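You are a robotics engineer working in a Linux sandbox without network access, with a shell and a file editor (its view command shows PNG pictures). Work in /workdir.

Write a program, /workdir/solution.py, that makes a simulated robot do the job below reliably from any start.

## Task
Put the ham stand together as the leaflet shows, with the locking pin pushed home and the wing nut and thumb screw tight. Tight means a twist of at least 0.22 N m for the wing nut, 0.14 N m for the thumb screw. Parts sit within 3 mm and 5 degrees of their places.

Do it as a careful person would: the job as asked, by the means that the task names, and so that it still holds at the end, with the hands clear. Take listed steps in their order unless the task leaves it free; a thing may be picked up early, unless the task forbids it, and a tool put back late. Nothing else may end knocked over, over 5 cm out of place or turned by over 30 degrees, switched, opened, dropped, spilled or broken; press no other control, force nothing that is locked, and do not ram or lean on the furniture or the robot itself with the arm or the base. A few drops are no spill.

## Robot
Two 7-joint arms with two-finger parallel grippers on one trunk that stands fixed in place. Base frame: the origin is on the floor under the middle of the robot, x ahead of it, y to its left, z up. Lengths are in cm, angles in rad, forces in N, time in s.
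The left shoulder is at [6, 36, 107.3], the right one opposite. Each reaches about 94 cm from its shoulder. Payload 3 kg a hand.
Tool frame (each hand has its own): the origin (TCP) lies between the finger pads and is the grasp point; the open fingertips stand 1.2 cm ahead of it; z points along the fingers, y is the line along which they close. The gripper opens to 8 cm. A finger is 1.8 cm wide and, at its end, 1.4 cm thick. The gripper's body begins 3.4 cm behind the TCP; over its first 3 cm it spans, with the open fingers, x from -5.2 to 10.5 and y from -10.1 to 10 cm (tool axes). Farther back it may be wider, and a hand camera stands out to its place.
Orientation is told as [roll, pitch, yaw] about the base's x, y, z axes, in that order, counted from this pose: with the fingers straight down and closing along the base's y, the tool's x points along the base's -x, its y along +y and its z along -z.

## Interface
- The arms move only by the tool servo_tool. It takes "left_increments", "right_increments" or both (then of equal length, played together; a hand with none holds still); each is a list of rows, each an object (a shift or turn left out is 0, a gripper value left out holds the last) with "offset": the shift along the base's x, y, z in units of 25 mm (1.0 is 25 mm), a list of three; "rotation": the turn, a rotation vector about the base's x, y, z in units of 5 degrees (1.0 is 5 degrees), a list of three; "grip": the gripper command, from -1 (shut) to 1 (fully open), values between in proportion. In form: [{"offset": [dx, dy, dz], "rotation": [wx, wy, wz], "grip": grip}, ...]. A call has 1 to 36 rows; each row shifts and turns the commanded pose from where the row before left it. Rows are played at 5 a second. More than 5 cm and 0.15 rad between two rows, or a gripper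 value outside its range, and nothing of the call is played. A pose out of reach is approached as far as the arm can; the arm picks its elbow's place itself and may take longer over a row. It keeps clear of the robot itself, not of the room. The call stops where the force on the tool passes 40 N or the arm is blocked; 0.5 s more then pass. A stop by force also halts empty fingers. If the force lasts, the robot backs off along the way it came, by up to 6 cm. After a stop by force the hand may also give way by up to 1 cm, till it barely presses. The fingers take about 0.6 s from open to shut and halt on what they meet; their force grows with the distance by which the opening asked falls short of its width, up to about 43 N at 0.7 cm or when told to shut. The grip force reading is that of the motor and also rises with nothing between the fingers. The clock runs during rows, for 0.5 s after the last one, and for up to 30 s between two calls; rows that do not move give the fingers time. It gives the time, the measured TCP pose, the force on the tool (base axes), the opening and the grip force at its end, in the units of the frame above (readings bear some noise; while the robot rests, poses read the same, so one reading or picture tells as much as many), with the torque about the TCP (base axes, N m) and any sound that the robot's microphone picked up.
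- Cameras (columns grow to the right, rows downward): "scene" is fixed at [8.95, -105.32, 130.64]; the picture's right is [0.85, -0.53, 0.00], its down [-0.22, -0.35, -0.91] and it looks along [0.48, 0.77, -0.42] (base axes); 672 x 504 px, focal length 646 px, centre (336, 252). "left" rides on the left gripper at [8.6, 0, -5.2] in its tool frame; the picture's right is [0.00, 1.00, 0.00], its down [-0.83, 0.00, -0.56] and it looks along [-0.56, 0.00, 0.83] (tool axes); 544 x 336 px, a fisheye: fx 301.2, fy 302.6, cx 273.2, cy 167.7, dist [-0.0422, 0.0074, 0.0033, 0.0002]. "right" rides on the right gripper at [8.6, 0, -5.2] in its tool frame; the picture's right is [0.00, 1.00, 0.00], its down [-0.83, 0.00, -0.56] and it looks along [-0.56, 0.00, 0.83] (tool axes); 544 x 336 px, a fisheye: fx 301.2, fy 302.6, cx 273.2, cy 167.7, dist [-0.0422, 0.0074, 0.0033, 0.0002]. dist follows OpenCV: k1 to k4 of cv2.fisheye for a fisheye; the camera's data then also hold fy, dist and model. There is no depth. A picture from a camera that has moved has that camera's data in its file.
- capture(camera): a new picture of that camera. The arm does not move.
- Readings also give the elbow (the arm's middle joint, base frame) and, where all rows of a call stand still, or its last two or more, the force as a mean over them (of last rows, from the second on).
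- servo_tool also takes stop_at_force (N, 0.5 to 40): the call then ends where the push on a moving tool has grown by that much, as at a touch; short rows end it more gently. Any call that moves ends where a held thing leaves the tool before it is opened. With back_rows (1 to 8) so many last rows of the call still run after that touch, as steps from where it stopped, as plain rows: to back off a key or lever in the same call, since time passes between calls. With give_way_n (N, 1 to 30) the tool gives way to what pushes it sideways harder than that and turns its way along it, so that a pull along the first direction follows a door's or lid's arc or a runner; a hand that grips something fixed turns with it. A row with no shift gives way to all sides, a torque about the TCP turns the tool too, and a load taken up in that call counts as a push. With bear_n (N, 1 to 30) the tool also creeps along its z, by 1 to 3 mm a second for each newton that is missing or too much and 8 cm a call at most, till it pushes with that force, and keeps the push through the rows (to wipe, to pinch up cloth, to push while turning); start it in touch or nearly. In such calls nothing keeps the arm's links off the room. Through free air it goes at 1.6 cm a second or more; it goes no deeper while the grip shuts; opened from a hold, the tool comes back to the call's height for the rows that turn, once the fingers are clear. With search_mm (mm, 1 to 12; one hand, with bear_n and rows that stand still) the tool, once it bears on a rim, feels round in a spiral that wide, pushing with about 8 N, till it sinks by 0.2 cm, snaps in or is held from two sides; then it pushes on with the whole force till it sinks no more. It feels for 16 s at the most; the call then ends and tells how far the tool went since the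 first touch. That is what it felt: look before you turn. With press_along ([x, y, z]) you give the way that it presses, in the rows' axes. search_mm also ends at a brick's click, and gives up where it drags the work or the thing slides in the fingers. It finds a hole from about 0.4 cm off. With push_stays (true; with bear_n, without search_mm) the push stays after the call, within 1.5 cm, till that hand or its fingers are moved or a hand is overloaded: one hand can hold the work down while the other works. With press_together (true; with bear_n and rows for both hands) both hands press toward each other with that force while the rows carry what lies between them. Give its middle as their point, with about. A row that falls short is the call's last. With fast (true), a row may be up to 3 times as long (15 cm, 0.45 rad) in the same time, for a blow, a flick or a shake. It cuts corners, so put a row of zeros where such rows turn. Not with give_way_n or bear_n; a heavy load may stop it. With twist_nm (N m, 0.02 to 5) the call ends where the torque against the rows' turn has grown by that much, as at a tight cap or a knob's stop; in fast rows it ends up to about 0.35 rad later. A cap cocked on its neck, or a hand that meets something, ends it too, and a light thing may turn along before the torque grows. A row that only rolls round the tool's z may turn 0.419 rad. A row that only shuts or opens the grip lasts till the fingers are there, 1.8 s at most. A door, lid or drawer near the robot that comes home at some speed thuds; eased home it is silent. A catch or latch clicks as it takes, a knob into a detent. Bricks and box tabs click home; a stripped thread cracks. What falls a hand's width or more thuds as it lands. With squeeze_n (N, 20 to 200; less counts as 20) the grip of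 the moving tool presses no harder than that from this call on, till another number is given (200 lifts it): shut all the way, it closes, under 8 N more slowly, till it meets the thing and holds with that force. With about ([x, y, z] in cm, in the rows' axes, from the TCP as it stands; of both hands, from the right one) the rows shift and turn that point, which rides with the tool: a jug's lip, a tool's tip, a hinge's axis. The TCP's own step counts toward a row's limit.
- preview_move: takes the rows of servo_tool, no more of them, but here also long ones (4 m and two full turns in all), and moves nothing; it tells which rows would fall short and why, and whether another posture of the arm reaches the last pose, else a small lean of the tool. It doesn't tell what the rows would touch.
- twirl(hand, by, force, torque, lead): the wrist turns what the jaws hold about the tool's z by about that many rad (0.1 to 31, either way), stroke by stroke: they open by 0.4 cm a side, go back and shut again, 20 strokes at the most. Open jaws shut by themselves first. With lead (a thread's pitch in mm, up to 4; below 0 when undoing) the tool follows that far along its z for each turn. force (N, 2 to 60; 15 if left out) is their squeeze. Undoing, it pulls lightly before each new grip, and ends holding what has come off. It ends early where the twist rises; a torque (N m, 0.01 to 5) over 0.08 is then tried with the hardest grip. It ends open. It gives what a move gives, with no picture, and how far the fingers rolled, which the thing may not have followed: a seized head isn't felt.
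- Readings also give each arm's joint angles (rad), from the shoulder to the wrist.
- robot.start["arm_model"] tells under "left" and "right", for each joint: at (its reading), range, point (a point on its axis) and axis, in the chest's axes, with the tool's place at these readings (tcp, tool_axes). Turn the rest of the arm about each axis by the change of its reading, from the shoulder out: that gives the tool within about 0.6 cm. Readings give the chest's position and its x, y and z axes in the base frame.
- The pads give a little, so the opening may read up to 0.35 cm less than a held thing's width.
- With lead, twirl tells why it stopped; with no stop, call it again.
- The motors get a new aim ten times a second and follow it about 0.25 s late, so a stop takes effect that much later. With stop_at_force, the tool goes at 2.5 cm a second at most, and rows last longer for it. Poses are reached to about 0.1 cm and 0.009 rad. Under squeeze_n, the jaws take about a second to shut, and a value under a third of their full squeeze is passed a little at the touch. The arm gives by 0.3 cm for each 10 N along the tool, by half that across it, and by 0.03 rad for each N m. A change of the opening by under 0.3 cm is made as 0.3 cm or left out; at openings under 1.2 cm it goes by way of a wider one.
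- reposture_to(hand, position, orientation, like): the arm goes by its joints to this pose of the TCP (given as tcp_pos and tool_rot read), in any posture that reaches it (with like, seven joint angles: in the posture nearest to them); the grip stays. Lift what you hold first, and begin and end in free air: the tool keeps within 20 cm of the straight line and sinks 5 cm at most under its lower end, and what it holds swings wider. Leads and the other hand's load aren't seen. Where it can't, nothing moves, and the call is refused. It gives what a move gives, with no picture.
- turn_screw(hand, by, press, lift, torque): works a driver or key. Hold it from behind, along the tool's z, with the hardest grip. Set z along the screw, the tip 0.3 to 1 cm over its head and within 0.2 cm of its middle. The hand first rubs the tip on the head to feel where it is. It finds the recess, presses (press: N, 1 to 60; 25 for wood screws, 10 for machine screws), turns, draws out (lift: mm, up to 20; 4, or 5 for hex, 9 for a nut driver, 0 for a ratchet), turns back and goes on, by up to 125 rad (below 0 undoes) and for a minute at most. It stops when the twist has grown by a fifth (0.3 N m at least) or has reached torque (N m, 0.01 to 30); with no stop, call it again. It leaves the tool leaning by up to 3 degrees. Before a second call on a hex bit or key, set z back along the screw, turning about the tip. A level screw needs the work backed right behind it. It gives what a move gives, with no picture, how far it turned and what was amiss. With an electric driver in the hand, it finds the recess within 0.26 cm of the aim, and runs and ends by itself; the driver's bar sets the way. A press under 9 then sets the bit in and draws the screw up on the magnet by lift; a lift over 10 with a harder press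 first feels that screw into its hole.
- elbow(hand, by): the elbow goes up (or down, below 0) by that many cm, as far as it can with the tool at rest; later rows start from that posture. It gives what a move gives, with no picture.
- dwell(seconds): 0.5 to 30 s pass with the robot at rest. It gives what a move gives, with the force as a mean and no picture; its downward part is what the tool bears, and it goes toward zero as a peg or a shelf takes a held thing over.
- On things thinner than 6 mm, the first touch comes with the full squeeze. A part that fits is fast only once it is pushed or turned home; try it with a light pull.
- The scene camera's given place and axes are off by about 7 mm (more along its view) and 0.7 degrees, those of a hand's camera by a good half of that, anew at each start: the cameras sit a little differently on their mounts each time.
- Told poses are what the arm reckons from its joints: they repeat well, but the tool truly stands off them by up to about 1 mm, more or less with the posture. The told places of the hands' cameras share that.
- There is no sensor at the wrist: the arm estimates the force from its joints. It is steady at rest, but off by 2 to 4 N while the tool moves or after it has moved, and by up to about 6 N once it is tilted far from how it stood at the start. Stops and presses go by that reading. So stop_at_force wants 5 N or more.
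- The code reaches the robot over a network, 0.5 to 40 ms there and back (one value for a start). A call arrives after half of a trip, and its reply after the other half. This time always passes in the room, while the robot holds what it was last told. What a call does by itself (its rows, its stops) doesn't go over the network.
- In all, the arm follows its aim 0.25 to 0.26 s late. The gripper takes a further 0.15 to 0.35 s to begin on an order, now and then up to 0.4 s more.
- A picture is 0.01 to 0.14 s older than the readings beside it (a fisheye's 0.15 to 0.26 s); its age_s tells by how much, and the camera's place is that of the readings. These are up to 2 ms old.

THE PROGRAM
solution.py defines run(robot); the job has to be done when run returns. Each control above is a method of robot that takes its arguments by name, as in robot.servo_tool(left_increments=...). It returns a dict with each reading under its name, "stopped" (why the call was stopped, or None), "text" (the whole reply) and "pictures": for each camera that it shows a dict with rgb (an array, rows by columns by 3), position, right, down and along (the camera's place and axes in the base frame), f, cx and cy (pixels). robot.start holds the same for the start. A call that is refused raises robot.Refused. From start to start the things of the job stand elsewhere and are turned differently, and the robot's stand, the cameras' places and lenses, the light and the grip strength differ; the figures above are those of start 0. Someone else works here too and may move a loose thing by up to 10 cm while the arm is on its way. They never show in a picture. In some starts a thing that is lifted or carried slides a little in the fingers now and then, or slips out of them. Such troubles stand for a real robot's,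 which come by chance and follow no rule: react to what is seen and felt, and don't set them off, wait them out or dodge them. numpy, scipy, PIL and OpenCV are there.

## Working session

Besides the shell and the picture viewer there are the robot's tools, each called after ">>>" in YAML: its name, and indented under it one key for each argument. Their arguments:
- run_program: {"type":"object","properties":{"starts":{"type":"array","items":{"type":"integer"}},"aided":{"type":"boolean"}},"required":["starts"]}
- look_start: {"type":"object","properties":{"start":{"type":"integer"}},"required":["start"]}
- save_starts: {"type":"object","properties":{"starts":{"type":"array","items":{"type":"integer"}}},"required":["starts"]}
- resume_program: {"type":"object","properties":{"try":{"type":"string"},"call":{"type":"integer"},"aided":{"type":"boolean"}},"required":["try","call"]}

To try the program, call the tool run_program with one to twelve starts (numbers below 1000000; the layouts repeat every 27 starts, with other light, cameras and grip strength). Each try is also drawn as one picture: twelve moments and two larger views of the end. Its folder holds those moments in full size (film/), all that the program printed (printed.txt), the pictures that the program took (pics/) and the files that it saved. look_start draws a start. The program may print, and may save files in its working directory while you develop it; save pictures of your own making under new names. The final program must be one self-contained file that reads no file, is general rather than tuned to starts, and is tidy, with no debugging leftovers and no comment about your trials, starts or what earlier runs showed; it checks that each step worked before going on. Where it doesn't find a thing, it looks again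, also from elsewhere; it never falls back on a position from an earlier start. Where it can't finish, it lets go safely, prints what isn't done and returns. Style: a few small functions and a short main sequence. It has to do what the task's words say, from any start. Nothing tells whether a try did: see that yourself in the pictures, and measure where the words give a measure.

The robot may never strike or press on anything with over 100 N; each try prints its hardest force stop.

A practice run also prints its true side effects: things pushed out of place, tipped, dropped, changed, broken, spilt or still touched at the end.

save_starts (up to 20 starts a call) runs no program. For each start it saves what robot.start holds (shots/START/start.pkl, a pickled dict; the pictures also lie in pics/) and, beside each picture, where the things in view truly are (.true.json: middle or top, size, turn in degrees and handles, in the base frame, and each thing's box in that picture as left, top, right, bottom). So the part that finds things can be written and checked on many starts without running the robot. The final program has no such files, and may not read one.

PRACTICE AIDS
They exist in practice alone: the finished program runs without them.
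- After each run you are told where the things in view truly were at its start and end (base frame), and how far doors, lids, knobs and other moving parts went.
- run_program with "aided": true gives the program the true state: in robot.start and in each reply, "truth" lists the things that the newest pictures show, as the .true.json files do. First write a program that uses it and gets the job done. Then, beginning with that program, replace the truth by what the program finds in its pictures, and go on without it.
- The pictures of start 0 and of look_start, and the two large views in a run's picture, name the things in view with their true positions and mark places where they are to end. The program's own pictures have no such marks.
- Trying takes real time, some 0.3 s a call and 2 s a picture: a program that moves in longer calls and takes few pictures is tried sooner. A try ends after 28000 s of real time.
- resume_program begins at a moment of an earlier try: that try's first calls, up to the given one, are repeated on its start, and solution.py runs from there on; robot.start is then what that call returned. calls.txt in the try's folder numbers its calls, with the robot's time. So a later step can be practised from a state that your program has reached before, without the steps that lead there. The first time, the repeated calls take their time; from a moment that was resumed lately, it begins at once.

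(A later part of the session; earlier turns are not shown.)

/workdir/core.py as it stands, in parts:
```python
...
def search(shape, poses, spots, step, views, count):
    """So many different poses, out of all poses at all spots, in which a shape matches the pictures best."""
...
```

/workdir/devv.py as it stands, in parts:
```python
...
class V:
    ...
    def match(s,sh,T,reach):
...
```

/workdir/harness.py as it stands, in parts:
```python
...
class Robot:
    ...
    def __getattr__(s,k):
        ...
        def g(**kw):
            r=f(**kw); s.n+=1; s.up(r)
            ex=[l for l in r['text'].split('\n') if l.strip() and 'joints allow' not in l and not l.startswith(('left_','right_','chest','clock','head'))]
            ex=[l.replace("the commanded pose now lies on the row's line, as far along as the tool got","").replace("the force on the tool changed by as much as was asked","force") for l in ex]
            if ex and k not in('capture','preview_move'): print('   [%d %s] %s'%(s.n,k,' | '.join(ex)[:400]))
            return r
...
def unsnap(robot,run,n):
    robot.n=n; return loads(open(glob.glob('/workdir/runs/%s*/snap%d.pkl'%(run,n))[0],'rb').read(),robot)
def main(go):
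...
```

```bash
cd /workdir; cut -c1-210 runs/029_start0/trace.txt | sed -n 1,95p
```

```text
   0    0    0 INSTALL first block
   0    0    0 stock (None,)
  33   73  143    cal [0.46 0.53] boa bas[0. 0. 0.]
  43  123  240     fit@scrutinize v12 collar 0.53 d[-0.    0.01 -0.04] [-0.  -0.1  0.2] e[-0.   0.   0.1]
  43  123  245    close collar 0.53 [67.  31.5 81.4]
  52  168  323     fit@scrutinize v15 wing nut 0.45 d[ 0.02 -0.   -0.01] [-1.4  0.8  1. ] e[ 0.  -0.1  0.1]
  52  168  329    close wing nut 0.45 [70.7 20.2 82.7]
  61  197  368     fit@scrutinize v18 dish 0.47 d[0.06 0.03 0.17] [-0.4 -3.2 -0.4] e[ 0. -0.  0.]
  61  197  370    close dish 0.47 [58.7 37.5 81.4]
  68  214  392    cal [0.6  0.53 0.64 0.46 0.51 0.55 0.55 0.45 0.54 0.54 0.42 0.5 ] boa[ 0.  0. -0.] bas[0. 0. 0.] upr[0.  0.  0.1] pin[ 0. -0.  0.] spi[-0.  -0.   0.1] fir[ 0.  -0.   0.1] sec[ 0.  -0.   0.1] t
  68  214  392 stocked
  68  214  392 == snap 68 stock
  68  214  393   pick first block left cost 5.5 w6.00 at [ 0.   -0.7   4.09] z [ 0.    0.26 -0.97] to [ 60. -26.  83.]
  73  234  412     fit@pick v21 first block 0.51 d[ 0.05 -0.01  0.03] [0.  0.1 0.1] e[ 0.1 -0.   0.1]
  84  245  431     fit@pick v22 first block 0.42 d[-0.07  0.04  0.05] [ 0.  -0.1 -0.2] e[0.  0.  0.1]
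  84  245  431    held 6.0 tilt 15
  87  252  443     fit@hover v23 first block 0.45 d[ 0.04 -0.02  0.01] [ 0.1 -0.4  0.4] e[ 0.  -0.   0.2]
  87  252  443     fit@hover v23 base 0.28 d[ 0.21 -0.04  0.  ] [-0.   0.   0.2] e[ 0.2 -0.   0. ]
  90  254  446     fit@hover v24 first block 0.42 d[0.02 0.   0.  ] [ 0.  -0.2 -0. ] e[0.  0.  0.3]
  90  254  446     fit@hover v24 base 0.34 d[ 0.12 -0.1  -0.07] [ 0.1 -0.  -0. ] e[ 0.3 -0.1 -0. ]
  95  258  453    [95 servo_tool] stopped in row 3 (left hand): force; 
  96  260  457    bear left 5  [ 0.01 -0.04  0.  ] [ 0.  -0.2 -0. ] [-0.2, -0.5, 3.5] [1.84 0.07 0.27]
  97  265  466    [97 servo_tool] the left tool went since the first touch: [-0.19, 0.22, -1.57] | stopped in row 2 (left hand): it sank and bears again, or is held from two sides; the commanded pose is now the
  97  265  466    bear left 6 3 [-0.2   0.24 -1.56] [0.1 0.6 0.2] [-0.1, 2.1, 0.5] [0.27 0.3  0.81]
  97  265  466    lowered [-0.25  0.18  0.27] [ 0.   0.8 -0. ]
 101  269  472     fit@inspect v25 first block 0.40 d[-0.32  0.16  0.22] [0.1 0.1 0.5] e[ 0.1 -0.   0.2]
 101  269  472     fit@inspect v25 base 0.41 d[-0.05  0.04 -0.02] [-0.1 -0.1  0.1] e[ 0.3 -0.1 -0.1]
 104  274  477     fit@inspect v26 first block 0.50 d[-0.02 -0.05 -0.01] [-0.2  0.1 -0.5] e[ 0.  -0.1  0.2]
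 104  274  477     fit@inspect v26 base 0.44 d[-0.24  0.05  0.09] [-0.1 -0.1 -0.2] e[ 0. -0.  0.]
 104  274  477    inspected [0.11 0.02 0.32]
 104  274  477 == snap 104 first block
 104  274  477 INSTALL second block
 104  274  481   pick wing nut left cost 7.5 w3.94 at [ 0.   -1.07  1.34] z [0.   0.87 0.5 ] to [57.  3. 84.]
 109  290  495     fit@pick v27 wing nut 0.40 d[-0.02 -0.03  0.02] [-0.1 -0.  -1.5] e[-0.  -0.1  0.1]
 117  299  508     fit@pick v28 wing nut 0.37 d[-0.07 -0.04  0.01] [ 0.5 -0.1 -0.8] e[-0.  -0.1  0.1]
 117  299  508    held 3.84 tilt 2
 120  307  520     fit@hover v29 wing nut 0.39 d[-0.02  0.05  0.04] [ 0.2 -1.4  1.6] e[-0.  -0.   0.1]
 120  307  520     fit@hover v29 base 0.41 d[-0.03  0.03  0.05] [ 0.1  0.1 -0. ] e[0.  0.  0.1]
 123  310  525     fit@hover v30 wing nut 0.37 d[-0.01 -0.02 -0.02] [-0.4 -0.4 -0.2] e[-0.  -0.1  0.1]
 123  310  525     fit@hover v30 base 0.37 d[0.03 0.01 0.02] [ 0.  0. -0.] e[0.  0.  0.1]
 130  316  532    lowered [-0.03  0.01  0.09] [-0.1 -0.1 -0.3]
 134  320  537     fit@put_down v31 wing nut 0.31 d[-0.16 -0.25  0.12] [11.2  2.6 -8.3] e[ 0.  -0.   0.2]
 143  339  556     fit@scrutinize v34 wing nut 0.47 d[-0.06  0.01 -0.2 ] [ 10.4 -16.1   7.4] e[-0.  0. -0.]
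 143  339  561    close wing nut 0.47 [57.   2.7 83.7]
 143  339  565   pick collar left cost 4.0 w2.20 at [ 3.05 -3.1   4.12] z [ 0.  0. -1.] to [58. -6. 83.]
 147  359  581     fit@pick v35 collar 0.51 d[0.06 0.04 0.03] [-0.  -0.1 -0. ] e[0.1 0.1 0.1]
 155  367  592     fit@pick v36 collar 0.40 d[-0.06  0.01  0.06] [-0.   0.1 -0.4] e[-0.   0.   0.1]
 155  367  592    held 2.2 tilt 0
 158  373  601     fit@hover v37 collar 0.50 d[-0.01 -0.01 -0.  ] [ 0.2  0.1 -0.1] e[-0.1 -0.1  0.2]
 158  373  601     fit@hover v37 base 0.40 d[-0.03 -0.01  0.02] [0.  0.1 0.1] e[0.  0.  0.1]
 161  376  607     fit@hover v38 collar 0.47 d[-0.01  0.    0.01] [-0.   0.2 -0. ] e[-0.1  0.   0.1]
 161  376  607     fit@hover v38 base 0.40 d[-0.02  0.03 -0.01] [ 0.  0. -0.] e[-0.   0.   0.1]
 168  382  615    lowered [-0.02  0.06  0.1 ] [ 0.1 -0.3 -0.2]
 172  387  621     fit@put_down v39 collar 0.52 d[ 0.02  0.03 -0.06] [-0.2 -0.2  0.7] e[-0.   0.   0.2]
 172  387  625   pick spike left cost 3.7 w2.36 at [0.   0.   2.95] z [ 0.  0. -1.] to [56. 13. 81.]
 176  398  636     fit@pick v40 spike 0.42 d[0.03 0.01 0.01] [ 0.  -0.  -1.8] e[ 0.  -0.   0.1]
 184  407  646     fit@pick v41 spike 0.43 d[ 0.02 -0.    0.05] [-0.1  0.7  2.3] e[ 0.  -0.   0.1]
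 184  407  646    held 2.24 tilt 1
 187  411  652     fit@hover v42 spike 0.44 d[-0.03  0.01  0.02] [-0.8 -0.3 -0.3] e[-0.1 -0.   0.1]
 187  411  652     fit@hover v42 board 0.39 d[ 0.02  0.01 -0.01] [-0.  -0.  -0.1] e[ 0.  0. -0.]
 190  414  657     fit@hover v43 spike 0.42 d[ 0.02 -0.01 -0.01] [ 0.2  0.1 -0.2] e[-0.  -0.   0.1]
 190  414  657     fit@hover v43 board 0.30 d[0.07 0.   0.03] [ 0.  -0.  -0.2] e[0.1 0.  0. ]
 195  419  662    [195 servo_tool] stopped in row 3 (left hand): force; 
 196  421  666    bear left 5  [ 0.04 -0.03  0.  ] [0. 0. 0.] [-0.6, -1.2, 3.4] [ 0.18 40.13  0.21]
 196  421  666    lowered [ 0.05 -0.03  0.08] [ 0.1 -0.1 -0.3]
 200  425  672     fit@put_down v44 spike 0.45 d[ 0.05  0.08 -0.05] [0.5 0.3 3.8] e[0. 0. 0.]
 200  425  675   pick pin right cost 7.6 w1.96 at [0.68 0.   7.18] z [-0.97  0.   -0.26] to [69. -8. 84.]
 205  443  690     fit@pick v45 pin 0.43 d[-0.1   0.09  0.01] [ 0.   0.  -0.2] e[-0.2  0.1  0. ]
 214  452  700     fit@pick v46 pin 0.34 d[-0.13  0.03  0.02] [ 0.1  1.8 -0. ] e[-0.3  0.1  0.1]
 214  452  700    held 1.86 tilt 15
 217  458  709     fit@hover v47 pin 0.34 d[ 0.02 -0.12  0.09] [ 1.1 -0.1  0.2] e[-0.1 -0.3  0.2]
 217  458  709     fit@hover v47 base 0.40 d[-0.01  0.01 -0.06] [-0.  -0.1 -0.2] e[-0.  0.  0.]
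 220  462  714     fit@hover v48 pin 0.30 d[-0.    0.08 -0.04] [ 0.3 -0.4 -0.4] e[-0.1 -0.2  0.1]
 220  462  714     fit@hover v48 base 0.39 d[-0.04  0.03  0.01] [-0.  -0.   0.1] e[-0.1  0.1  0.1]
 227  467  722    lowered [0.03 0.05 0.06] [-0.1  0.7  0.2]
 231  471  727     fit@put_down v49 pin 0.34 d[-0.03  0.05  0.04] [ 0.1  0.4 -0. ] e[-0.1 -0.2  0.2]
 240  490  746     fit@scrutinize v52 pin 0.44 d[-0.01  0.19 -0.13] [ 0.7 -1.8  0.2] e[-0.1  0.   0. ]
 240  490  747    close pin 0.45 [69.1 -8.  83.9]
 240  490  751   pick spike right cost 3.3 w2.36 at [0.   0.   2.95] z [ 0.  0. -1.] to [56. 13. 81.]
 244  503  762     fit@pick v53 spike 0.48 d[-0.07  0.05 -0.03] [-0.   0.1 -8.1] e[-0.   0.1  0. ]
 252  512  773     fit@pick v54 spike 0.48 d[-0.04 -0.    0.03] [-1.1 -0.2  0.5] e[-0.1  0.1  0. ]
 252  512  773    held 2.26 tilt 0
 255  518  784     fit@hover v55 spike 0.47 d[-0.02 -0.02 -0.01] [-1.6  0.5 -0.3] e[-0.1 -0.   0. ]
 255  518  784     fit@hover v55 board 0.46 d[-0.12  0.01  0.04] [ 0.1 -0.   0.3] e[-0.  0.  0.]
 258  521  789     fit@hover v56 spike 0.44 d[0.01 0.01 0.01] [ 0.7 -0.4  0.5] e[0.  0.  0.1]
 258  521  789     fit@hover v56 board 0.40 d[-0.07  0.06 -0.01] [-0.1 -0.1  0.1] e[-0.1  0.1  0. ]
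 265  527  797    lowered [0.06 0.05 0.  ] [ 0.  -0.   0.4]
 269  531  802     fit@put_down v57 spike 0.53 d[-0.03  0.03 -0.05] [ 0.6 -0.5 -1.1] e[-0.  0. -0.]
 269  531  802 Trouble with the second block: the second block gets no nearer to its place
 269  531  802    at install:1455 stand_in:1277 offer:1270 fetch:1230
 273  538  808 stock ('second block',)
 306  617  894    cal [0.51 0.49 0.52] boa bas[0. 0. 0.] fir[ 0.  -0.1  0.1]
 312  630  911    cal [0.61 0.52 0.51 0.63 0.46 0.54 0.53 0.55 0.51 0.53 0.55 0.52] boa bas[0. 0. 0.] fir[ 0.  -0.   0.1] upr[-0.  -0.   0.1] pin[-0. -0.  0.] col[0.  0.1 0.1] spi[0.  0.1 0.1] sec[-0.  -0.   0.
 312  630  911 stocked
 312  630  911 == snap 312 stock
```

```bash
cd /workdir; cat > tv.py <<'E'
"tv.py RUN from to [all]: compact trace"
import sys,glob,re
f=glob.glob('/workdir/runs/%s*/trace.txt'%sys.argv[1])[0]; a,b=int(sys.argv[2]),int(sys.argv[3])
for l in open(f):
    m=re.match(r'\s*(\d+)\s+(\d+)\s+(\d+) (.*)',l)
    if not m or not a<=int(m[1])<=b or 'snap' in l or 'stocked' in l: continue
    t=m[4].strip()
    if t.startswith('fit@') and len(sys.argv)<5:
        sc=float(re.search(r' (\d\.\d\d) d',t)[1]); e=[abs(float(x)) for x in re.findall(r'-?\d+\.\d*',t.split(' e')[-1])] if ' e[' in t else []
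        if sc>.33 and max(e+[0])<.25 or 'scrut' in t: continue
    if t.startswith('cal'): t=t.split(']')[0]
    t=re.sub(r'\s+',' ',t).replace('[ ','[').replace(' ]',']').replace('-0. ','0 ').replace('0. ','0 ').replace('-0.]','0]').replace('0.]','0]').replace('servo_tool','').replace('fit@','').replace('stopped in row','stop@').replace('the commanded pose is now the measured one','')
    print(m[1],t[:190])
E
python tv.py 029_start0 540 1100
```

```text
547 held 3.0 tilt 1
560 [560 ] stop@ 32 (left hand): force;
561 bear left 5 [0.03 -0.04 -0.01] [0.1 0 0] [-2.3, -1.5, 2.0] [0.4 41.36 3.31]
561 lowered [0 0.13 0.15] [0.3 0.1 0]
565 pick upright left cost 4.6 w3.00 at [-0.8 0 19.15] z [-0.5 0 -0.87] to [75. 39. 81.]
578 held 3.0 tilt 30
589 lowered [0.06 0.08 0.04] [0.2 -0.2 -0.2]
593 pick upright left cost 4.9 w3.00 at [-1.28 0 19.08] z [0.71 0 -0.71] to [75. 39. 81.]
598 pick v115 upright 0.63 d[-0.01 -0.16 0.05] [0.1 0.1 -0.1] e[0 -0.3 0.1]
608 pick v116 upright 0.53 d[-0.01 0.07 0.04] [-0.1 0 0.2] e[0 -0.3 0.1]
608 held 3.0 tilt 46
611 hover v117 upright 0.54 d[-0.01 0.05 0.02] [0.3 0.1 0] e[0 -0.3 0]
614 hover v118 upright 0.56 d[0 0.01 0] [0 0 0] e[0 -0.3 0.1]
621 [621 ] stop@ 24 (left hand): force;
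622 bear left 5 [0.06 0.03 -0.02] [-0.2 0.1 -0.1] [1.4, -1.7, 2.6] [2.29 41.18 3.54]
623 [623 ] stop@ 3 (left hand): force;
623 lowered [0.1 -0.01 1.99] [0 0 0.1]
627 put_down v119 upright 0.28 d[-0.12 0.01 0.02] [-1.2 -0.4 -0.3] e[0.5 6.7 7.5]
636 close upright 0.22 [74.9 39.5 82.9]
646 close upright 0.24 [49.4 -42.7 82.]
655 close upright 0.26 [47.9 -48.5 81.5]
664 close upright 0.28 [50.6 -22.8 81.3]
673 close upright 0.29 [48.7 -25.4 83.6]
682 close upright 0.27 [49.5 -21.7 80.1]
682 Trouble with the dish: the upright is not in sight
682 at install:1455 stand_in:1277 offer:1270 fetch:1224 make_room:1214 put_down:1191 locate:1069
684 stock ('dish',)
716 cal [0.54 0.5 0.53 0.1 0.49
725 close upright 0.29 [52.5 -30.1 81.3]
735 close upright 0.27 [47.3 18.1 80]
745 close upright 0.37 [52.9 1.6 79.]
755 close upright 0.24 [83.7 16.3 81.1]
764 close upright 0.32 [52.9 49.7 79.]
773 close upright 0.25 [83.8 5.7 80.9]
782 close dish 0.5 [58.8 37.4 81.6]
789 cal [0.55 0.52 0.53 0.11 0.49 0.43 0.57 0.49 0.53 0.54 0.27 0.52
789 pick pin right cost 5.3 w1.96 at [0.4 0 7.] z [-1. 0 0] to [51. 15. 82.]
805 pick v172 pin 0.29 d[0 -0.16 0.02] [-1.5 0 0.5] e[-0.1 -0.3 0.1]
805 held 1.86 tilt 1
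811 hover v174 board 0.33 d[-0.09 -0.01 0.03] [0 0 -0.2] e[-0.1 0 0]
818 [818 ] stop@ 4 (right hand): force;
819 bear right 5 [0 0.01 0] [0 0 0] [0.5, -0.3, 5.8] [13.14 16.54 145.99]
819 lowered [-0.01 0.03 0.17] [0.2 0.2 -0.3]
823 pick dish left cost 1.1 w7.00 at [0 0 1.7] z [0 0 -1.] to [64. -14. 83.]
840 held 6.95 tilt 1
850 [850 ] stop@ 4 (left hand): force;
851 bear left 5 [-0.06 0 -0.49] [-0.2 0.7 -0.2] [-3.1, 3.2, 5.2] [-0.11 0.05 0.67]
851 lowered [-0.02 -0.04 -0.11] [-0.4 0.4 -0.3]
855 inspected [-0.09 0.02 0.54]
855 INSTALL upright
855 pick collar left cost 3.4 w2.20 at [3.05 0 7.1] z [0 0 -1.] to [68. 5. 83.]
870 held 2.17 tilt 0
880 lowered [0.02 -0.01 0.12] [-0.4 0.1 0.2]
884 pick wing nut right cost 8.8 w3.94 at [0 0.95 1.88] z [0 -1. 0] to [68. -5. 84.]
897 held 3.84 tilt 15
906 [906 ] stop@ 3 (right hand): force;
907 bear right 5 [0 0 0] [0 0 0] [0.5, -0.5, 6.3] [-13.13 15.88 110.44]
907 lowered [-0.01 0.02 0.03] [-0.1 -0.3 0]
920 close wing nut 0.46 [67.8 -5. 83.8]
920 pick wing nut left cost 19.4 w1.85 at [0.35 -0.95 1.] z [0 1. 0] to [69. 19. 82.]
937 pick v195 wing nut 0.26 d[0.05 -0.08 0.11] [10.2 8.2 -0.6] e[-0.4 0.1 0.2]
937 held 1.44 tilt 13
941 hover v196 wing nut 0.26 d[0.21 0 0.07] [-6.8 -7.6 -1.1] e[0 -0.4 0.1]
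944 hover v197 wing nut 0.17 d[-0.06 0.02 -0.01] [0.8 2. 0.9] e[0 -0.3 0.1]
944 hover v197 board 0.22 d[-0.16 -0.01 -0.02] [0 0 0.5] e[-0.1 -0.1 0]
944 hover v197 wing nut 0.19 d[-0.65 0.01 -0.23] [14.5 -6.2 -1.] e[-0.7 -0.3 -0.1]
947 lowered [-0.03 0.03 0.02] [-0.3 0.3 0.2]
951 put_down v198 wing nut 0.10 d[0.18 -0.19 0.04] [5.5 -0.1 -3.] e[-0.3 -0.6 0.1]
960 close wing nut 0.13 [69.5 19.3 82.4]
970 close wing nut 0.19 [49.9 -38.7 80.3]
979 close wing nut 0.18 [50.9 -36.9 80.9]
989 close wing nut 0.19 [49.9 -28. 80.1]
989 Trouble with the upright: the wing nut is not in sight
989 at install:1455 stand_in:1277 offer:1270 fetch:1224 make_room:1214 put_down:1191 locate:1069
993 stock ('upright',)
1025 cal [0.48 0.54 0.51 0.19 0.51 0.46
1034 close upright 0.34 [52.7 2. 78.4]
1044 close upright 0.31 [83.6 25.1 81.2]
1053 close upright 0.33 [48.6 32.6 83.8]
1062 close upright 0.28 [48.4 -0.9 84.]
1071 close upright 0.26 [82.8 -7.6 82.4]
1081 close upright 0.29 [47.5 25.4 79.8]
1091 .leans, min(20, np.degrees(step / kind.radius))), spots, step, views)
1091 clock 2167 real 3199
```

```bash
cd /workdir; python tv.py 029_start1/ 0 610 2>/dev/null || python - <<'E'
E
sed -i "s#'/workdir/runs/%s\*/trace.txt'#'/workdir/runs/%s/trace.txt'#" tv.py; sed -i "s#glob.glob('/workdir/runs/%s\*/log.pkl'%run)\[0\]#sorted(glob.glob('/workdir/runs/%s*/log.pkl'%run),key=len)[0]#; s#glob.glob('/workdir/runs/%s\*/snap%d.pkl'%(run,n))\[0\]#sorted(glob.glob('/workdir/runs/%s*/snap%d.pkl'%(run,n)),key=len)[0]#" harness.py; python tv.py 029_start1 0 610
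```

```text
0 INSTALL first block
0 stock (None,)
32 cal [0.47 0.58
42 close collar 0.59 [67. 11.6 81.4]
51 close wing nut 0.47 [69.5 20.9 82.7]
60 close dish 0.46 [57.4 10.4 81.4]
67 cal [0.62 0.58 0.61 0.44 0.61 0.64 0.65 0.56 0.56 0.58 0.48 0.52
67 pick first block right cost 3.0 w2.60 at [0 0.12 1.3] z [0 0 -1.] to [65. -46. 83.]
79 held 2.57 tilt 1
90 [90 ] stop@ 10 (right hand): force;
91 bear right 5 [0.01 0 -0.01] [-0.1 0 -0.1] [-1.1, 0.3, 5.1] [0.16 0.03 0.26]
91 lowered [0.03 -0.02 0.16] [-0.2 -0.1 -0.2]
95 inspected [0.03 0.07 0.52]
95 INSTALL second block
95 pick second block right cost 2.7 w2.60 at [0 0.12 1.3] z [0 0 -1.] to [74. -46. 83.]
110 held 2.56 tilt 1
121 [121 ] stop@ 5 (right hand): force;
122 bear right 5 [0.02 -0.01 -0.66] [-0.2 0.2 -0.2] [-0.9, -1.8, 0.9] [0.8 0.05 0.16]
123 lowered [0.02 -0.04 0.04] [-0.1 -0.3 0.1]
127 inspected [-0.02 0.02 0.83]
127 INSTALL spike
127 pick spike right cost 1.0 w2.36 at [0 0 2.95] z [0 0 -1.] to [69. -46. 81.]
140 held 2.3 tilt 1
143 hover v33 spike 0.33 d[-0.01 0.01 0.02] [0.8 -0.7 -1.7] e[0 0 0]
149 lowered [0.03 -0.02 0.04] [0 -0.3 0.3]
153 inspected [-0.02 0.02 0.52]
153 INSTALL dish
153 pick dish right cost 1.7 w7.00 at [3. 0 1.7] z [0 0 -1.] to [70 -34. 82.]
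166 held 6.97 tilt 1
176 lowered [-0.01 0.01 -0.09] [-0.1 -0.1 0.3]
180 inspected [-0.1 0.04 0.49]
180 INSTALL upright
180 pick upright right cost 2.1 w3.00 at [4.28 0 19.08] z [-0.71 0 -0.71] to [70 -20 81.]
196 held 3.0 tilt 45
199 hover v43 base 0.00 d[0 0 0] [0 0 0] e[0 0 0]
199 Trouble with the upright: the base is not where it was
199 at install:1455 stand_in:1277 offer:1271 hover:1163
207 hover v45 board 0.00 d[0 0 0] [0 0 0] e[0 0 0]
209 [209 ] stop@ 15 (right hand): force;
211 stock ('upright',)
243 cal [0.56 0.64 0.49 0.43 0.56 0.51
249 cal [0.64 0.65 0.47 0.41 0.55 0.52 0.6 0.48 0.58 0.56 0.47 0.56
249 pick upright left cost 2.4 w3.00 at [-1.28 0 19.08] z [0.71 0 -0.71] to [70 -20 81.]
266 held 3.0 tilt 45
277 lowered [0.02 -0.12 0.04] [-0.5 0.1 0.3]
281 inspected [0 0.18 0.16]
281 INSTALL pin
281 pick pin left cost 9.0 w1.96 at [0.82 0 7.48] z [-0.87 0 -0.5] to [73. -21. 85.]
285 pick v63 pin 0.33 d[0.08 0.02 0] [0 0.1 0.4] e[0.1 0 0]
297 pick v64 pin 0.35 d[-0.29 0.02 0] [0.1 0.5 -0.1] e[-0.3 0 0.1]
297 held 1.88 tilt 30
300 hover v65 pin 0.28 d[-0.12 0.04 -0.11] [0.7 1.9 0.5] e[-0.4 0.1 0]
303 hover v66 pin 0.27 d[0.03 -0.02 -0.01] [0.8 0 -0.3] e[-0.4 0 -0.1]
304 Trouble with the pin: the right hand finds no room to hold the base
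304 at install:1455 lock:1330 hold_base:1316
308 hover v67 pin 0.34 d[0.02 0.01 0.01] [-0.1 -0.2 0.1] e[-0.4 0.1 -0.1]
311 hover v68 pin 0.37 d[0.01 0 -0.02] [-0.1 0.1 0.1] e[-0.4 0 -0.1]
318 [318 ] stop@ 30 (left hand): force;
319 bear left 5 [0.01 -0.01 -0.01] [-0.1 0.1 0.1] [-1.2, 1.4, 6.3] [8.32 22.14 2.93]
319 lowered [0.01 0.04 0] [-0.3 0.3 0.1]
323 put_down v69 pin 0.39 d[0.01 -0.06 -0.01] [1.4 0.3 -0.2] e[-0.4 0 0]
332 close pin 0.5 [65.8 2. 83.2]
336 stock ('pin',)
369 cal [0.59 0.59 0.49 0.42 0.53 0.55 0.3 
375 cal [0.63 0.59 0.46 0.41 0.52 0.56 0.29 0.5 0.56 0.53 0.56 0.57
375 pick pin left cost 8.6 w1.96 at [0.35 0 7.2] z [-0.87 0 -0.5] to [73. -20 85.]
392 pick v86 pin 0.36 d[-0.42 -0.01 0.02] [0.3 0.3 -0.5] e[-0.3 0 0.1]
392 held 1.9 tilt 30
395 hover v87 pin 0.28 d[-0.05 0 0.01] [0 -0.1 -0.1] e[-0.3 0 0]
398 hover v88 pin 0.27 d[-0.02 -0.01 0] [0 0.1 -0.2] e[-0.3 0 0]
404 bear right 28 [0.13 -0.05 -0.31] [0.2 0.2 0] [-11.7, 0.5, 28.0]
410 [410 ] stops so far: 1, the hardest at 40 N | stop@ 5 (right hand): the force on the tool passed its limit at 40 N (the readings are from after the stop); 
411 [411 ] the left tool went since the first touch: [5.16, 0.01, 0.22] | stops so far: 1, the hardest at 40 N
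411 bear left 15 3 [5.21 -0.18 0.12] [1.1 4.3 1.9] [-9.5, 1.1, -0.5] [-0.55 0.55 4.57]
412 [412 dwell] stops so far: 1, the hardest at 40 N
413 lock v89 pin 0.29 d[-0.29 0.02 0.05] [0.3 -2.5 -0.9] e[-0.3 0.1 -0.1]
413 lock v89 base 0.11 d[0.02 -0.05 0.02] [0.1 0 0.2] e[-2.6 0.2 0]
413 Trouble with the pin: the pin does not go home
413 at install:1455 lock:1339
414 [414 ] stops so far: 1, the hardest at 40 N
415 [415 ] stops so far: 1, the hardest at 40 N
416 [416 dwell] stops so far: 1, the hardest at 40 N
417 hover v90 pin 0.36 d[-0.03 -0.02 0.03] [0.9 0.9 -0.1] e[-0.5 0 0]
418 [418 ] stops so far: 1, the hardest at 40 N
419 [419 dwell] stops so far: 1, the hardest at 40 N
420 hover v91 pin 0.35 d[-0.04 -0.01 0.02] [0.1 -0.6 -0.4] e[-0.5 0 0.1]
421 [421 ] stops so far: 1, the hardest at 40 N
422 [422 ] stops so far: 1, the hardest at 40 N
423 [423 ] stops so far: 1, the hardest at 40 N
423 lowered [0 -0.01 0.01] [-0.1 0.2 0.1]
424 [424 ] stops so far: 1, the hardest at 40 N
425 [425 ] stops so far: 1, the hardest at 40 N
426 [426 dwell] stops so far: 1, the hardest at 40 N
427 put_down v92 pin 0.42 d[0.14 -0.01 0.02] [0.7 -0.2 0.5] e[-0.3 0 0.1]
428 [428 ] stops so far: 1, the hardest at 40 N
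429 [429 ] stops so far: 1, the hardest at 40 N
430 [430 ] stops so far: 1, the hardest at 40 N
431 [431 ] stops so far: 1, the hardest at 40 N
431 INSTALL collar
431 pick collar right cost 0.6 w2.20 at [3.05 0 7.1] z [0 0 -1.] to [70 -23. 101.]
432 [432 ] stops so far: 1, the hardest at 40 N
433 [433 ] stops so far: 1, the hardest at 40 N
434 [434 ] stops so far: 1, the hardest at 40 N
435 [435 ] stops so far: 1, the hardest at 40 N
436 [436 dwell] stops so far: 1, the hardest at 40 N
438 [438 ] stops so far: 1, the hardest at 40 N
439 [439 ] stops so far: 1, the hardest at 40 N
440 [440 ] stops so far: 1, the hardest at 40 N
441 [441 ] stops so far: 1, the hardest at 40 N
442 [442 ] stops so far: 1, the hardest at 40 N
443 [443 ] stops so far: 1, the hardest at 40 N
444 [444 ] stops so far: 1, the hardest at 40 N
445 [445 ] stops so far: 1, the hardest at 40 N
446 [446 ] stops so far: 1, the hardest at 40 N
447 [447 ] stops so far: 1, the hardest at 40 N
448 [448 dwell] stops so far: 1, the hardest at 40 N
449 held 2.17 tilt 0
450 [450 ] stops so far: 1, the hardest at 40 N
451 [451 dwell] stops so far: 1, the hardest at 40 N
452 hover v95 upright 0.15 d[-0.08 0 -0.02] [0 0.2 0.3] e[-2.5 -0.3 0.2]
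452 Trouble with the collar: the upright is not where it was
452 at install:1455 stand_in:1277 offer:1271 hover:1163
453 [453 ] stops so far: 1, the hardest at 40 N
454 [454 ] stops so far: 1, the hardest at 40 N
455 [455 ] stops so far: 1, the hardest at 40 N
456 [456 dwell] stops so far: 1, the hardest at 40 N
458 [458 ] stops so far: 1, the hardest at 40 N
459 [459 dwell] stops so far: 1, the hardest at 40 N
461 [461 ] stops so far: 1, the hardest at 40 N
462 [462 ] stops so far: 1, the hardest at 40 N
463 [463 ] stops so far: 1, the hardest at 40 N
464 [464 ] stops so far: 1, the hardest at 40 N
465 [465 ] stops so far: 1, the hardest at 40 N
466 [466 ] stops so far: 1, the hardest at 40 N
467 [467 ] stops so far: 1, the hardest at 40 N
467 lowered [0.02 0.06 0.06] [0 0.1 -0.1]
468 [468 ] stops so far: 1, the hardest at 40 N
469 [469 ] stops so far: 1, the hardest at 40 N
470 [470 dwell] stops so far: 1, the hardest at 40 N
472 [472 ] stops so far: 1, the hardest at 40 N
473 [473 ] stops so far: 1, the hardest at 40 N
473 stock ('collar',)
474 [474 ] stops so far: 1, the hardest at 40 N
475 [475 ] stops so far: 1, the hardest at 40 N
476 [476 dwell] stops so far: 1, the hardest at 40 N
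478 [478 dwell] stops so far: 1, the hardest at 40 N
480 [480 ] stops so far: 1, the hardest at 40 N
481 [481 ] stops so far: 1, the hardest at 40 N
482 [482 dwell] stops so far: 1, the hardest at 40 N
484 [484 ] stops so far: 1, the hardest at 40 N
485 [485 dwell] stops so far: 1, the hardest at 40 N
487 [487 ] stops so far: 1, the hardest at 40 N
488 [488 dwell] stops so far: 1, the hardest at 40 N
490 [490 ] stops so far: 1, the hardest at 40 N
491 [491 ] stops so far: 1, the hardest at 40 N
492 [492 dwell] stops so far: 1, the hardest at 40 N
494 [494 ] stops so far: 1, the hardest at 40 N
495 [495 ] stops so far: 1, the hardest at 40 N
496 [496 dwell] stops so far: 1, the hardest at 40 N
498 [498 ] stops so far: 1, the hardest at 40 N
499 [499 dwell] stops so far: 1, the hardest at 40 N
501 [501 ] stops so far: 1, the hardest at 40 N
502 [502 dwell] stops so far: 1, the hardest at 40 N
504 [504 ] stops so far: 1, the hardest at 40 N
505 [505 dwell] stops so far: 1, the hardest at 40 N
506 cal [0.62 0.57 0.45 0.4 0.56 0.49 0.27 0.13
507 [507 ] stops so far: 1, the hardest at 40 N
508 [508 ] stops so far: 1, the hardest at 40 N
509 [509 dwell] stops so far: 1, the hardest at 40 N
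511 [511 ] stops so far: 1, the hardest at 40 N
512 [512 dwell] stops so far: 1, the hardest at 40 N
514 [514 ] stops so far: 1, the hardest at 40 N
515 [515 dwell] stops so far: 1, the hardest at 40 N
516 close collar 0.57 [66.9 11.7 81.4]
517 [517 ] stops so far: 1, the hardest at 40 N
518 [518 ] stops so far: 1, the hardest at 40 N
519 [519 dwell] stops so far: 1, the hardest at 40 N
521 [521 ] stops so far: 1, the hardest at 40 N
522 [522 dwell] stops so far: 1, the hardest at 40 N
523 cal [0.63 0.58 0.46 0.39 0.57 0.51 0.26 0.13 0.55 0.53 0.59 0.57
523 pick collar right cost 0.6 w2.20 at [3.05 0 7.1] z [0 0 -1.] to [72. -23. 101.]
524 [524 ] stops so far: 1, the hardest at 40 N
525 [525 ] stops so far: 1, the hardest at 40 N
526 [526 dwell] stops so far: 1, the hardest at 40 N
528 [528 ] stops so far: 1, the hardest at 40 N
529 [529 ] stops so far: 1, the hardest at 40 N
530 [530 ] stops so far: 1, the hardest at 40 N
531 [531 ] stops so far: 1, the hardest at 40 N
532 [532 ] stops so far: 1, the hardest at 40 N
533 [533 ] stops so far: 1, the hardest at 40 N
534 [534 ] stops so far: 1, the hardest at 40 N
535 [535 ] stops so far: 1, the hardest at 40 N
536 [536 ] stops so far: 1, the hardest at 40 N
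537 [537 ] stops so far: 1, the hardest at 40 N
538 [538 dwell] stops so far: 1, the hardest at 40 N
539 held 2.17 tilt 0
540 [540 ] stops so far: 1, the hardest at 40 N
541 [541 dwell] stops so far: 1, the hardest at 40 N
542 hover v116 upright 0.44 d[0.61 0.18 -0.01] [-0.4 0.1 -0.6] e[-0.1 -0.2 0.3]
543 [543 ] stops so far: 1, the hardest at 40 N
544 [544 dwell] stops so far: 1, the hardest at 40 N
546 [546 ] stops so far: 1, the hardest at 40 N
547 [547 ] stops so far: 1, the hardest at 40 N
548 [548 ] stops so far: 1, the hardest at 40 N
549 [549 ] stops so far: 1, the hardest at 40 N
550 [550 ] stops so far: 1, the hardest at 40 N
550 lowered [0.02 0 -0.03] [0.1 0 -0.3]
551 [551 ] stops so far: 1, the hardest at 40 N
552 [552 ] stops so far: 1, the hardest at 40 N
553 [553 dwell] stops so far: 1, the hardest at 40 N
554 inspected [-0.09 0.08 1.18]
554 INSTALL washer
554 pick washer right cost 3.7 w2.45 at [0 0 1.45] z [0 0 -1.] to [73. -20 101.]
555 [555 ] stops so far: 1, the hardest at 40 N
556 [556 ] stops so far: 1, the hardest at 40 N
557 [557 dwell] stops so far: 1, the hardest at 40 N
559 [559 ] stops so far: 1, the hardest at 40 N
560 [560 ] stops so far: 1, the hardest at 40 N
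561 [561 ] stops so far: 1, the hardest at 40 N
562 [562 ] stops so far: 1, the hardest at 40 N
563 [563 ] stops so far: 1, the hardest at 40 N
564 [564 ] stops so far: 1, the hardest at 40 N | stop@ 3 (right hand): the held thing left the tool; 
564 Trouble with the washer: the washer has slipped out
564 at install:1455 stand_in:1277 offer:1270 fetch:1226 pick:1139 move:471 follow:465 play:458 note:454
565 [565 ] stops so far: 1, the hardest at 40 N
566 [566 ] stops so far: 1, the hardest at 40 N
566 stock ('washer',)
567 [567 ] stops so far: 1, the hardest at 40 N
568 [568 ] stops so far: 1, the hardest at 40 N
569 [569 dwell] stops so far: 1, the hardest at 40 N
571 [571 dwell] stops so far: 1, the hardest at 40 N
573 [573 ] stops so far: 1, the hardest at 40 N
574 [574 ] stops so far: 1, the hardest at 40 N
575 [575 dwell] stops so far: 1, the hardest at 40 N
577 [577 ] stops so far: 1, the hardest at 40 N
578 [578 dwell] stops so far: 1, the hardest at 40 N
580 [580 ] stops so far: 1, the hardest at 40 N
581 [581 dwell] stops so far: 1, the hardest at 40 N
583 [583 ] stops so far: 1, the hardest at 40 N
584 [584 ] stops so far: 1, the hardest at 40 N
585 [585 dwell] stops so far: 1, the hardest at 40 N
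587 [587 ] stops so far: 1, the hardest at 40 N
588 [588 ] stops so far: 1, the hardest at 40 N
589 [589 dwell] stops so far: 1, the hardest at 40 N
591 [591 ] stops so far: 1, the hardest at 40 N
592 [592 dwell] stops so far: 1, the hardest at 40 N
594 [594 ] stops so far: 1, the hardest at 40 N
595 [595 dwell] stops so far: 1, the hardest at 40 N
597 [597 ] stops so far: 1, the hardest at 40 N
598 [598 dwell] stops so far: 1, the hardest at 40 N
599 cal [0.62 0.57 0.52 0.46 0.57 0.55 0.54 0.16 0.57
600 [600 ] stops so far: 1, the hardest at 40 N
601 [601 dwell] stops so far: 1, the hardest at 40 N
603 [603 ] stops so far: 1, the hardest at 40 N
604 [604 dwell] stops so far: 1, the hardest at 40 N
605 cal [0.64 0.59 0.5 0.44 0.56 0.54 0.55 0.17 0.57 0.54 0.56 0.58
605 pick washer right cost 4.0 w2.45 at [0 0 1.45] z [0 0 -1.] to [73. -20 101.]
606 [606 ] stops so far: 1, the hardest at 40 N
606 Trouble with the washer: the right arm finds no free way
606 at install:1455 stand_in:1277 offer:1270 fetch:1226 pick:1123 travel:549 route:541
607 [607 ] stops so far: 1, the hardest at 40 N
608 [608 ] stops so far: 1, the hardest at 40 N
609 [609 ] stops so far: 1, the hardest at 40 N
610 [610 ] stops so far: 1, the hardest at 40 N
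610 INSTALL wing nut
610 pick thumb screw left cost 3.6 w2.90 at [0 0 3.95] z [0 0 -1.] to [63. -8. 80]
```

```bash
cd /workdir; python - <<'E'
s=open('tv.py').read()
s=s.replace("    t=m[4].strip()\n","    t=re.sub(r'stops so far: \\d+, the hardest at \\d+ N( \\| )?','',m[4].strip()).strip()\n    if t.endswith(('servo_tool]','dwell]')) or t.startswith(('held','lowered','stock','cal')) and len(sys.argv)<5 or re.search(r'hand\\): force;',t): continue\n")
open('tv.py','w').write(s)
s=open('harness.py').read()
s=s.replace("'clock','head'))]","'clock','head','stops so far'))]")
open('harness.py','w').write(s)
E
python tv.py 029_start1 688 1400 | awk '/stroke/{n++; if(n>6&&n%8) next} {print}' | cut -c1-150 | head -90
```

```text
735 close wing nut 0.48 [69.6 20.9 82.7]
742 pick wing nut left cost 13.7 w1.90 at [0 0.36 0.38] z [0 -0.88 0.48] to [55. 6. 83.]
756 pick v168 wing nut 0.14 d[0.13 0.03 -0.02] [-3.1 -7.3 0.6] e[0.1 -0.1 -0.1]
770 bear left 5 [-0.05 -0.05 -0.02] [-0.1 -0.1 -0.1] [0.0, -0.6, 5.2] [-18.77 31.24 118.96]
771 [771 ] the left tool went since the first touch: [0.02, 0.38, 0.0] |
771 bear left 6 3 [0.07 0.39 -0.02] [-0.1 -0.2 -0.6] [-3.1, -0.1, 7.9] [-18.79 31.53 118.96]
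776 put_down v171 wing nut 0.29 d[-0.57 0 -0.07] [7.1 -15. -1.1] e[-0.1 0.2 0.2]
785 close wing nut 0.47 [54.6 6.1 82.3]
785 pick wing nut right cost 5.5 w3.94 at [0 -0.39 1.45] z [0 0.97 -0.26] to [73. -20 102.]
814 bear right 5 [0 0.06 -0.53] [-0.1 -0.1 -0.1] [-4.3, -0.2, 3.9] [1. 0.07 0.37]
818 inspected [0.99 0.07 0.86]
827 twist 4 0.07 5.46
828 stroke 80 of 80 idle 0.07 w1.48 [-0.8, 0.6, 1.4] False
831 stroke 80 of 80 idle 0.14 w1.48 [1.0, 1.1, 1.3] False
834 stroke 80 of 80 idle 0.07 w3.82 [-0.3, 0.4, 0.1] False
837 stroke 80 of 80 idle 0.07 w1.59 [-1.4, 0.2, 0.5] False
842 stroke 80 of 80 idle 0.07 w3.86 [-1.4, 1.5, 0.7] False
845 stroke 80 of 80 idle 0.07 w1.50 [-0.7, 1.3, 0.7] False
851 stroke 80 of 80 idle 0.07 w3.82 [-0.1, -0.2, 0.9] False
854 tighten v182 wing nut 0.31 d[-0.03 0.01 0.01] [-0.2 0.1 7.8] e[0 0 0]
879 stroke 80 of 80 idle 0.07 w1.50 [-0.5, 0.1, 1.0] False
896 tighten v185 wing nut 0.28 d[0 -0.02 -0.01] [0 0 -6.2] e[0 0 0]
907 stroke 80 of 80 idle 0.07 w1.63 [0.0, 0.6, 1.0] False
924 tighten v187 wing nut 0.29 d[0.01 -0.01 0.02] [0.2 -0.2 4.5] e[0 0 0]
929 [929 ] stop@ 9 (right hand): the held thing left the tool; 
932 twist 3 0.04 1.51
939 [939 ] stop@ 6 (right hand): the torque grew by the amount asked; 
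942 twist 3 0.09 3.87
943 stroke 79 of 80 idle 0.09 w1.50 [0.3, 0.0, 3.3] False
948 [948 ] stop@ 5 (right hand): the torque grew by the amount asked; 
951 twist 3 0.12 3.88
952 [952 ] stop@ 7 (right hand): the held thing left the tool; 
955 twist 3 0.09 1.69
959 [959 ] stop@ 4 (right hand): the torque grew by the amount asked; 
962 twist 3 0.04 3.87
963 [963 ] stop@ 7 (right hand): the held thing left the tool; 
966 twist 3 0.07 1.62
970 [970 ] stop@ 11 (right hand): the held thing left the tool; 
973 twist 3 -0.02 1.59
977 [977 ] stop@ 6 (right hand): the torque grew by the amount asked; 
980 twist 3 -0.1 3.88
981 [981 ] stop@ 6 (right hand): the held thing left the tool; 
984 twist 3 -0.04 1.61
990 [990 ] stop@ 4 (right hand): the torque grew by the amount asked; 
993 twist 3 -0.1 3.88
994 [994 ] stop@ 3 (right hand): the torque grew by the amount asked; 
997 twist 3 -0.13 3.88
998 [998 ] stop@ 6 (right hand): the held thing left the tool; 
1001 twist 3 -0.19 2.3
1005 [1005 ] stop@ 7 (right hand): the torque grew by the amount asked; 
1008 twist 3 -0.1 3.85
1009 [1009 ] stop@ 4 (right hand): the held thing left the tool; 
1012 twist 3 -0.21 2.36
1019 [1019 ] stop@ 11 (right hand): the held thing left the tool; 
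1022 twist 3 0.08 1.62
1023 stroke 80 of 80 idle 0.08 w1.53 [-0.2, -0.7, 2.7] False
1028 [1028 ] stop@ 5 (right hand): the torque grew by the amount asked; 
1031 twist 3 -0.33 3.88
1032 [1032 ] stop@ 3 (right hand): the torque grew by the amount asked; 
1035 twist 3 -0.02 3.88
1039 [1039 ] stop@ 4 (right hand): the torque grew by the amount asked; 
1042 twist 3 0.05 3.87
1043 [1043 ] stop@ 7 (right hand): the held thing left the tool; 
1046 twist 3 0.16 1.63
1050 [1050 ] stop@ 4 (right hand): the torque grew by the amount asked; 
1053 twist 3 -0.06 3.86
1057 [1057 ] stop@ 11 (right hand): the held thing left the tool; 
1060 twist 3 0.13 1.64
1066 [1066 ] stop@ 4 (right hand): the torque grew by the amount asked; 
1069 twist 3 0.12 3.87
1070 [1070 ] stop@ 7 (right hand): the held thing left the tool; 
1073 twist 3 0.11 1.65
1077 [1077 ] stop@ 4 (right hand): the torque grew by the amount asked; 
1080 twist 3 0.26 3.85
1084 [1084 ] stop@ 4 (right hand): the torque grew by the amount asked; 
1087 twist 3 0.06 3.87
1088 [1088 ] stop@ 7 (right hand): the held thing left the tool; 
1091 twist 3 -0.15 1.66
1092 [1092 ] stop@ 2 (right hand): the torque grew by the amount asked; 
1095 twist 3 0.32 1.54
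1098 [1098 ] stop@ 4 (right hand): the torque grew by the amount asked; 
1101 twist 3 0.14 3.86
1102 [1102 ] stop@ 8 (right hand): the held thing left the tool; 
1105 twist 3 -0.19 2.25
1106 stroke 79 of 80 idle 0.07 w1.53 [-0.4, -0.8, 1.7] False
1111 [1111 ] stop@ 11 (right hand): the held thing left the tool; 
1114 twist 3 -0.01 1.59
1118 [1118 ] stop@ 4 (right hand): the torque grew by the amount asked; 
1121 twist 3 0.07 3.87
1125 [1125 ] stop@ 11 (right hand): the held thing left the tool; 
```

```bash
cd /workdir; python tv.py 029_start10 95 135 | cut -c1-170; echo ...; python tv.py 029_start10 360 470 | cut -c1-150; echo ...; python tv.py 029_start10 815 1160 | awk '/stroke/{n++; if(n>2&&n%8&&!/True/) next} {print}' | cut -c1-150 | head -70
```

```text
116 inspected [-0.03 0.05 0.81]
116 INSTALL second block
116 pick second block left cost 11.5 w2.60 at [0.47 0.12 1.72] z [-0.5 0 -0.87] to [69. -15. 86.]
131 Trouble with the second block: the second block has slipped out
131 at install:1455 stand_in:1277 offer:1270 fetch:1226 pick:1139 move:471 follow:465 play:458 note:454
...
391 inspected [-0.09 0.1 0.98]
391 INSTALL upright
391 pick upright left cost 0.8 w3.00 at [0.9 0 19.19] z [0.26 0 -0.97] to [73. -2. 81.]
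423 inspected [-0.04 0.14 0.32]
423 INSTALL pin
423 pick collar left cost 5.2 w2.20 at [3.05 3.2 4.11] z [0 -0.26 -0.97] to [60 13. 81.]
454 pick collar right cost 3.3 w2.20 at [3.05 0 7.1] z [0 0 -1.] to [60 13. 81.]
...
815 bear right 5 [-0.02 -0.01 0] [0 0 0] [2.0, 2.8, 2.2] [0.12 0.02 0.21]
819 inspected [0.09 0.03 0.46]
819 INSTALL washer
819 pick washer right cost 3.9 w2.45 at [0 0 1.45] z [0 0 -1.] to [73. -1. 101.]
830 [830 ] stop@ 2 (right hand): the held thing left the tool; 
830 Trouble with the washer: the washer has slipped out
830 at install:1455 stand_in:1277 offer:1270 fetch:1226 pick:1139 move:471 follow:465 play:458 note:454
866 Trouble with the washer: the right arm finds no free way
866 at install:1451 take_stock:1090 looks:969 look:961 travel:549 route:541
870 INSTALL wing nut
870 pick wing nut left cost 0.9 w3.94 at [0 -0.1 1.99] z [0 0.26 -0.97] to [73. -1. 102.]
898 bear left 5 [-0.03 -0.04 -0.62] [0.1 -0.2 0] [-0.2, 0.3, 4.6] [0.9 0.06 0.2]
902 inspected [1.03 0.11 1.56]
912 twist 4 0.11 5.4
913 stroke 60 of 60 idle 0.11 w1.48 [2.4, 2.0, 0.3] False
916 stroke 60 of 60 idle 0.08 w1.48 [0.1, 2.2, 0.8] False
925 tighten v172 wing nut 0.25 d[0 0.01 -0.06] [0.2 -0.2 6.2] e[0 0 0.1]
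936 stroke 61 of 60 idle 0.07 w1.48 [1.5, 1.7, 3.5] False
939 tighten v173 wing nut 0.32 d[0.01 0.01 -0.02] [0.2 -0.1 -5.4] e[0.1 0 0.1]
964 stroke 60 of 60 idle 0.03 w1.52 [1.2, 1.5, 1.6] False
967 tighten v175 wing nut 0.27 d[-0.01 0 -0.02] [0 -0.1 20.6] e[0.1 0 0]
992 stroke 60 of 60 idle 0.02 w3.86 [0.9, 0.9, 0.6] False
995 tighten v177 wing nut 0.31 d[-0.01 0.01 -0.03] [-0.2 0 14.] e[0 0 0]
1009 tighten v178 wing nut 0.31 d[0 0 0.03] [-0.4 -0.1 20] e[0.1 0 0.1]
1020 stroke 60 of 60 idle 0.01 w1.50 [0.6, 2.9, 1.6] False
1037 tighten v180 wing nut 0.29 d[0.01 -0.01 -0.03] [-0.4 0.1 4.8] e[0.1 0 0.1]
1039 [1039 ] stop@ 2 (right hand): the torque grew by the amount asked; 
1042 twist 3 0.28 1.6
1043 [1043 ] stop@ 1 (right hand): the torque grew by the amount asked; 
1046 twist 3 0.49 1.62
1047 [1047 ] stop@ 1 (right hand): the torque grew by the amount asked; 
1050 twist 3 0.57 1.66
1051 [1051 ] stop@ 1 (right hand): the torque grew by the amount asked; 
1054 twist 3 0.67 1.72
1054 stroke 3 of 60 idle 0.00 w1.72 [-0.8, 0.8, -0.8] True
1058 inspect v181 wing nut 0.27 d[-0.08 0.07 -0.11] [-1.1 2.9 0.8] e[0 0 0]
1058 inspected [0.06 0.07 3.22]
1058 INSTALL thumb screw
1058 pick thumb screw right cost 8.6 w0.72 at [-0.68 0 1.38] z [0.97 0 -0.26] to [61. 11. 82.]
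1062 pick v182 thumb screw 0.29 d[0.06 0.11 0.02] [0 0.1 0.8] e[0.1 0 0.1]
1074 pick v183 thumb screw 0.22 d[-0.02 0.04 0.01] [-7.8 -5. -3.4] e[0.1 0.1 0.1]
1077 hover v184 thumb screw 0.32 d[0.08 -0.1 -0.16] [-4.2 0.9 3.3] e[0.1 -0.2 -0.1]
1080 hover v185 thumb screw 0.14 d[0 -0.02 0.01] [-1.5 -0.8 -2.1] e[0 -0.1 -0.1]
1080 hover v185 thumb screw 0.18 d[0.12 0.09 -1.02] [-23. -18.6 -2.4] e[0.2 0 -1.1]
1081 [1081 ] stop@ 4 (right hand): the force on the tool passed its limit at 42 N (the readings are from after the stop); 
1082 [1082 ] the right wrist leant on something, up to 36 N | stop@ 3 (right hand): the force on the tool passed its limit at 50 N (the readings are f
1083 [1083 ] the right wrist leant on something, up to 46 N | stop@ 7 (right hand): the force on the tool passed its limit at 61 N (the readings are f
1084 [1084 ] the right wrist leant on something, up to 27 N |
1085 [1085 ] the right wrist leant on something, up to 14 N | stop@ 3 (right hand): the force on the tool passed its limit at 49 N (the readings are f
1086 [1086 ] the right wrist leant on something, up to 11 N |
1088 [1088 ] the right wrist leant on something, up to 6 N |
1088 bear right 5 [0.08 0.01 -0.04] [-0.2 -0.1 -0.3] [-2.4, 4.5, 5.3] [-22.18 21.1 74.87]
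1089 [1089 ] the right tool went since the first touch: [0.11, -0.22, -0.17] | the right wrist leant on something, up to 13 N |
1089 bear right 6 3 [0.12 -0.22 -0.17] [-0.7 -0.6 -0.8] [-1.1, 1.3, 6.9] [-22.34 20.83 75.85]
1091 [1091 ] heard: thud |
1092 [1092 ] the right wrist leant on something, up to 13 N | heard: thud |
1093 [1093 dwell] the right wrist leant on something, up to 9 N |
1094 put_down v186 thumb screw 0.21 d[0.07 -0.14 -0.13] [-8.3 -3.2 -7.7] e[28.2 27.8 82.8]
1095 [1095 ] the right wrist leant on something, up to 11 N |
1104 close thumb screw 0.17 [61.4 13. 81.7]
1114 close thumb screw 0.23 [57.2 -37.2 82.1]
1123 close thumb screw 0.22 [57.5 -28.6 81.3]
1132 close thumb screw 0.19 [57.9 -14.3 81.4]
1142 close thumb screw 0.21 [57.8 5.4 82.4]
1151 close thumb screw 0.27 [57.6 10.9 81.8]
1151 Trouble with the thumb screw: the thumb screw is not in sight
1151 at install:1455 screw_on:1407 offer:1270 fetch:1229 put_down:1191 locate:1069
```

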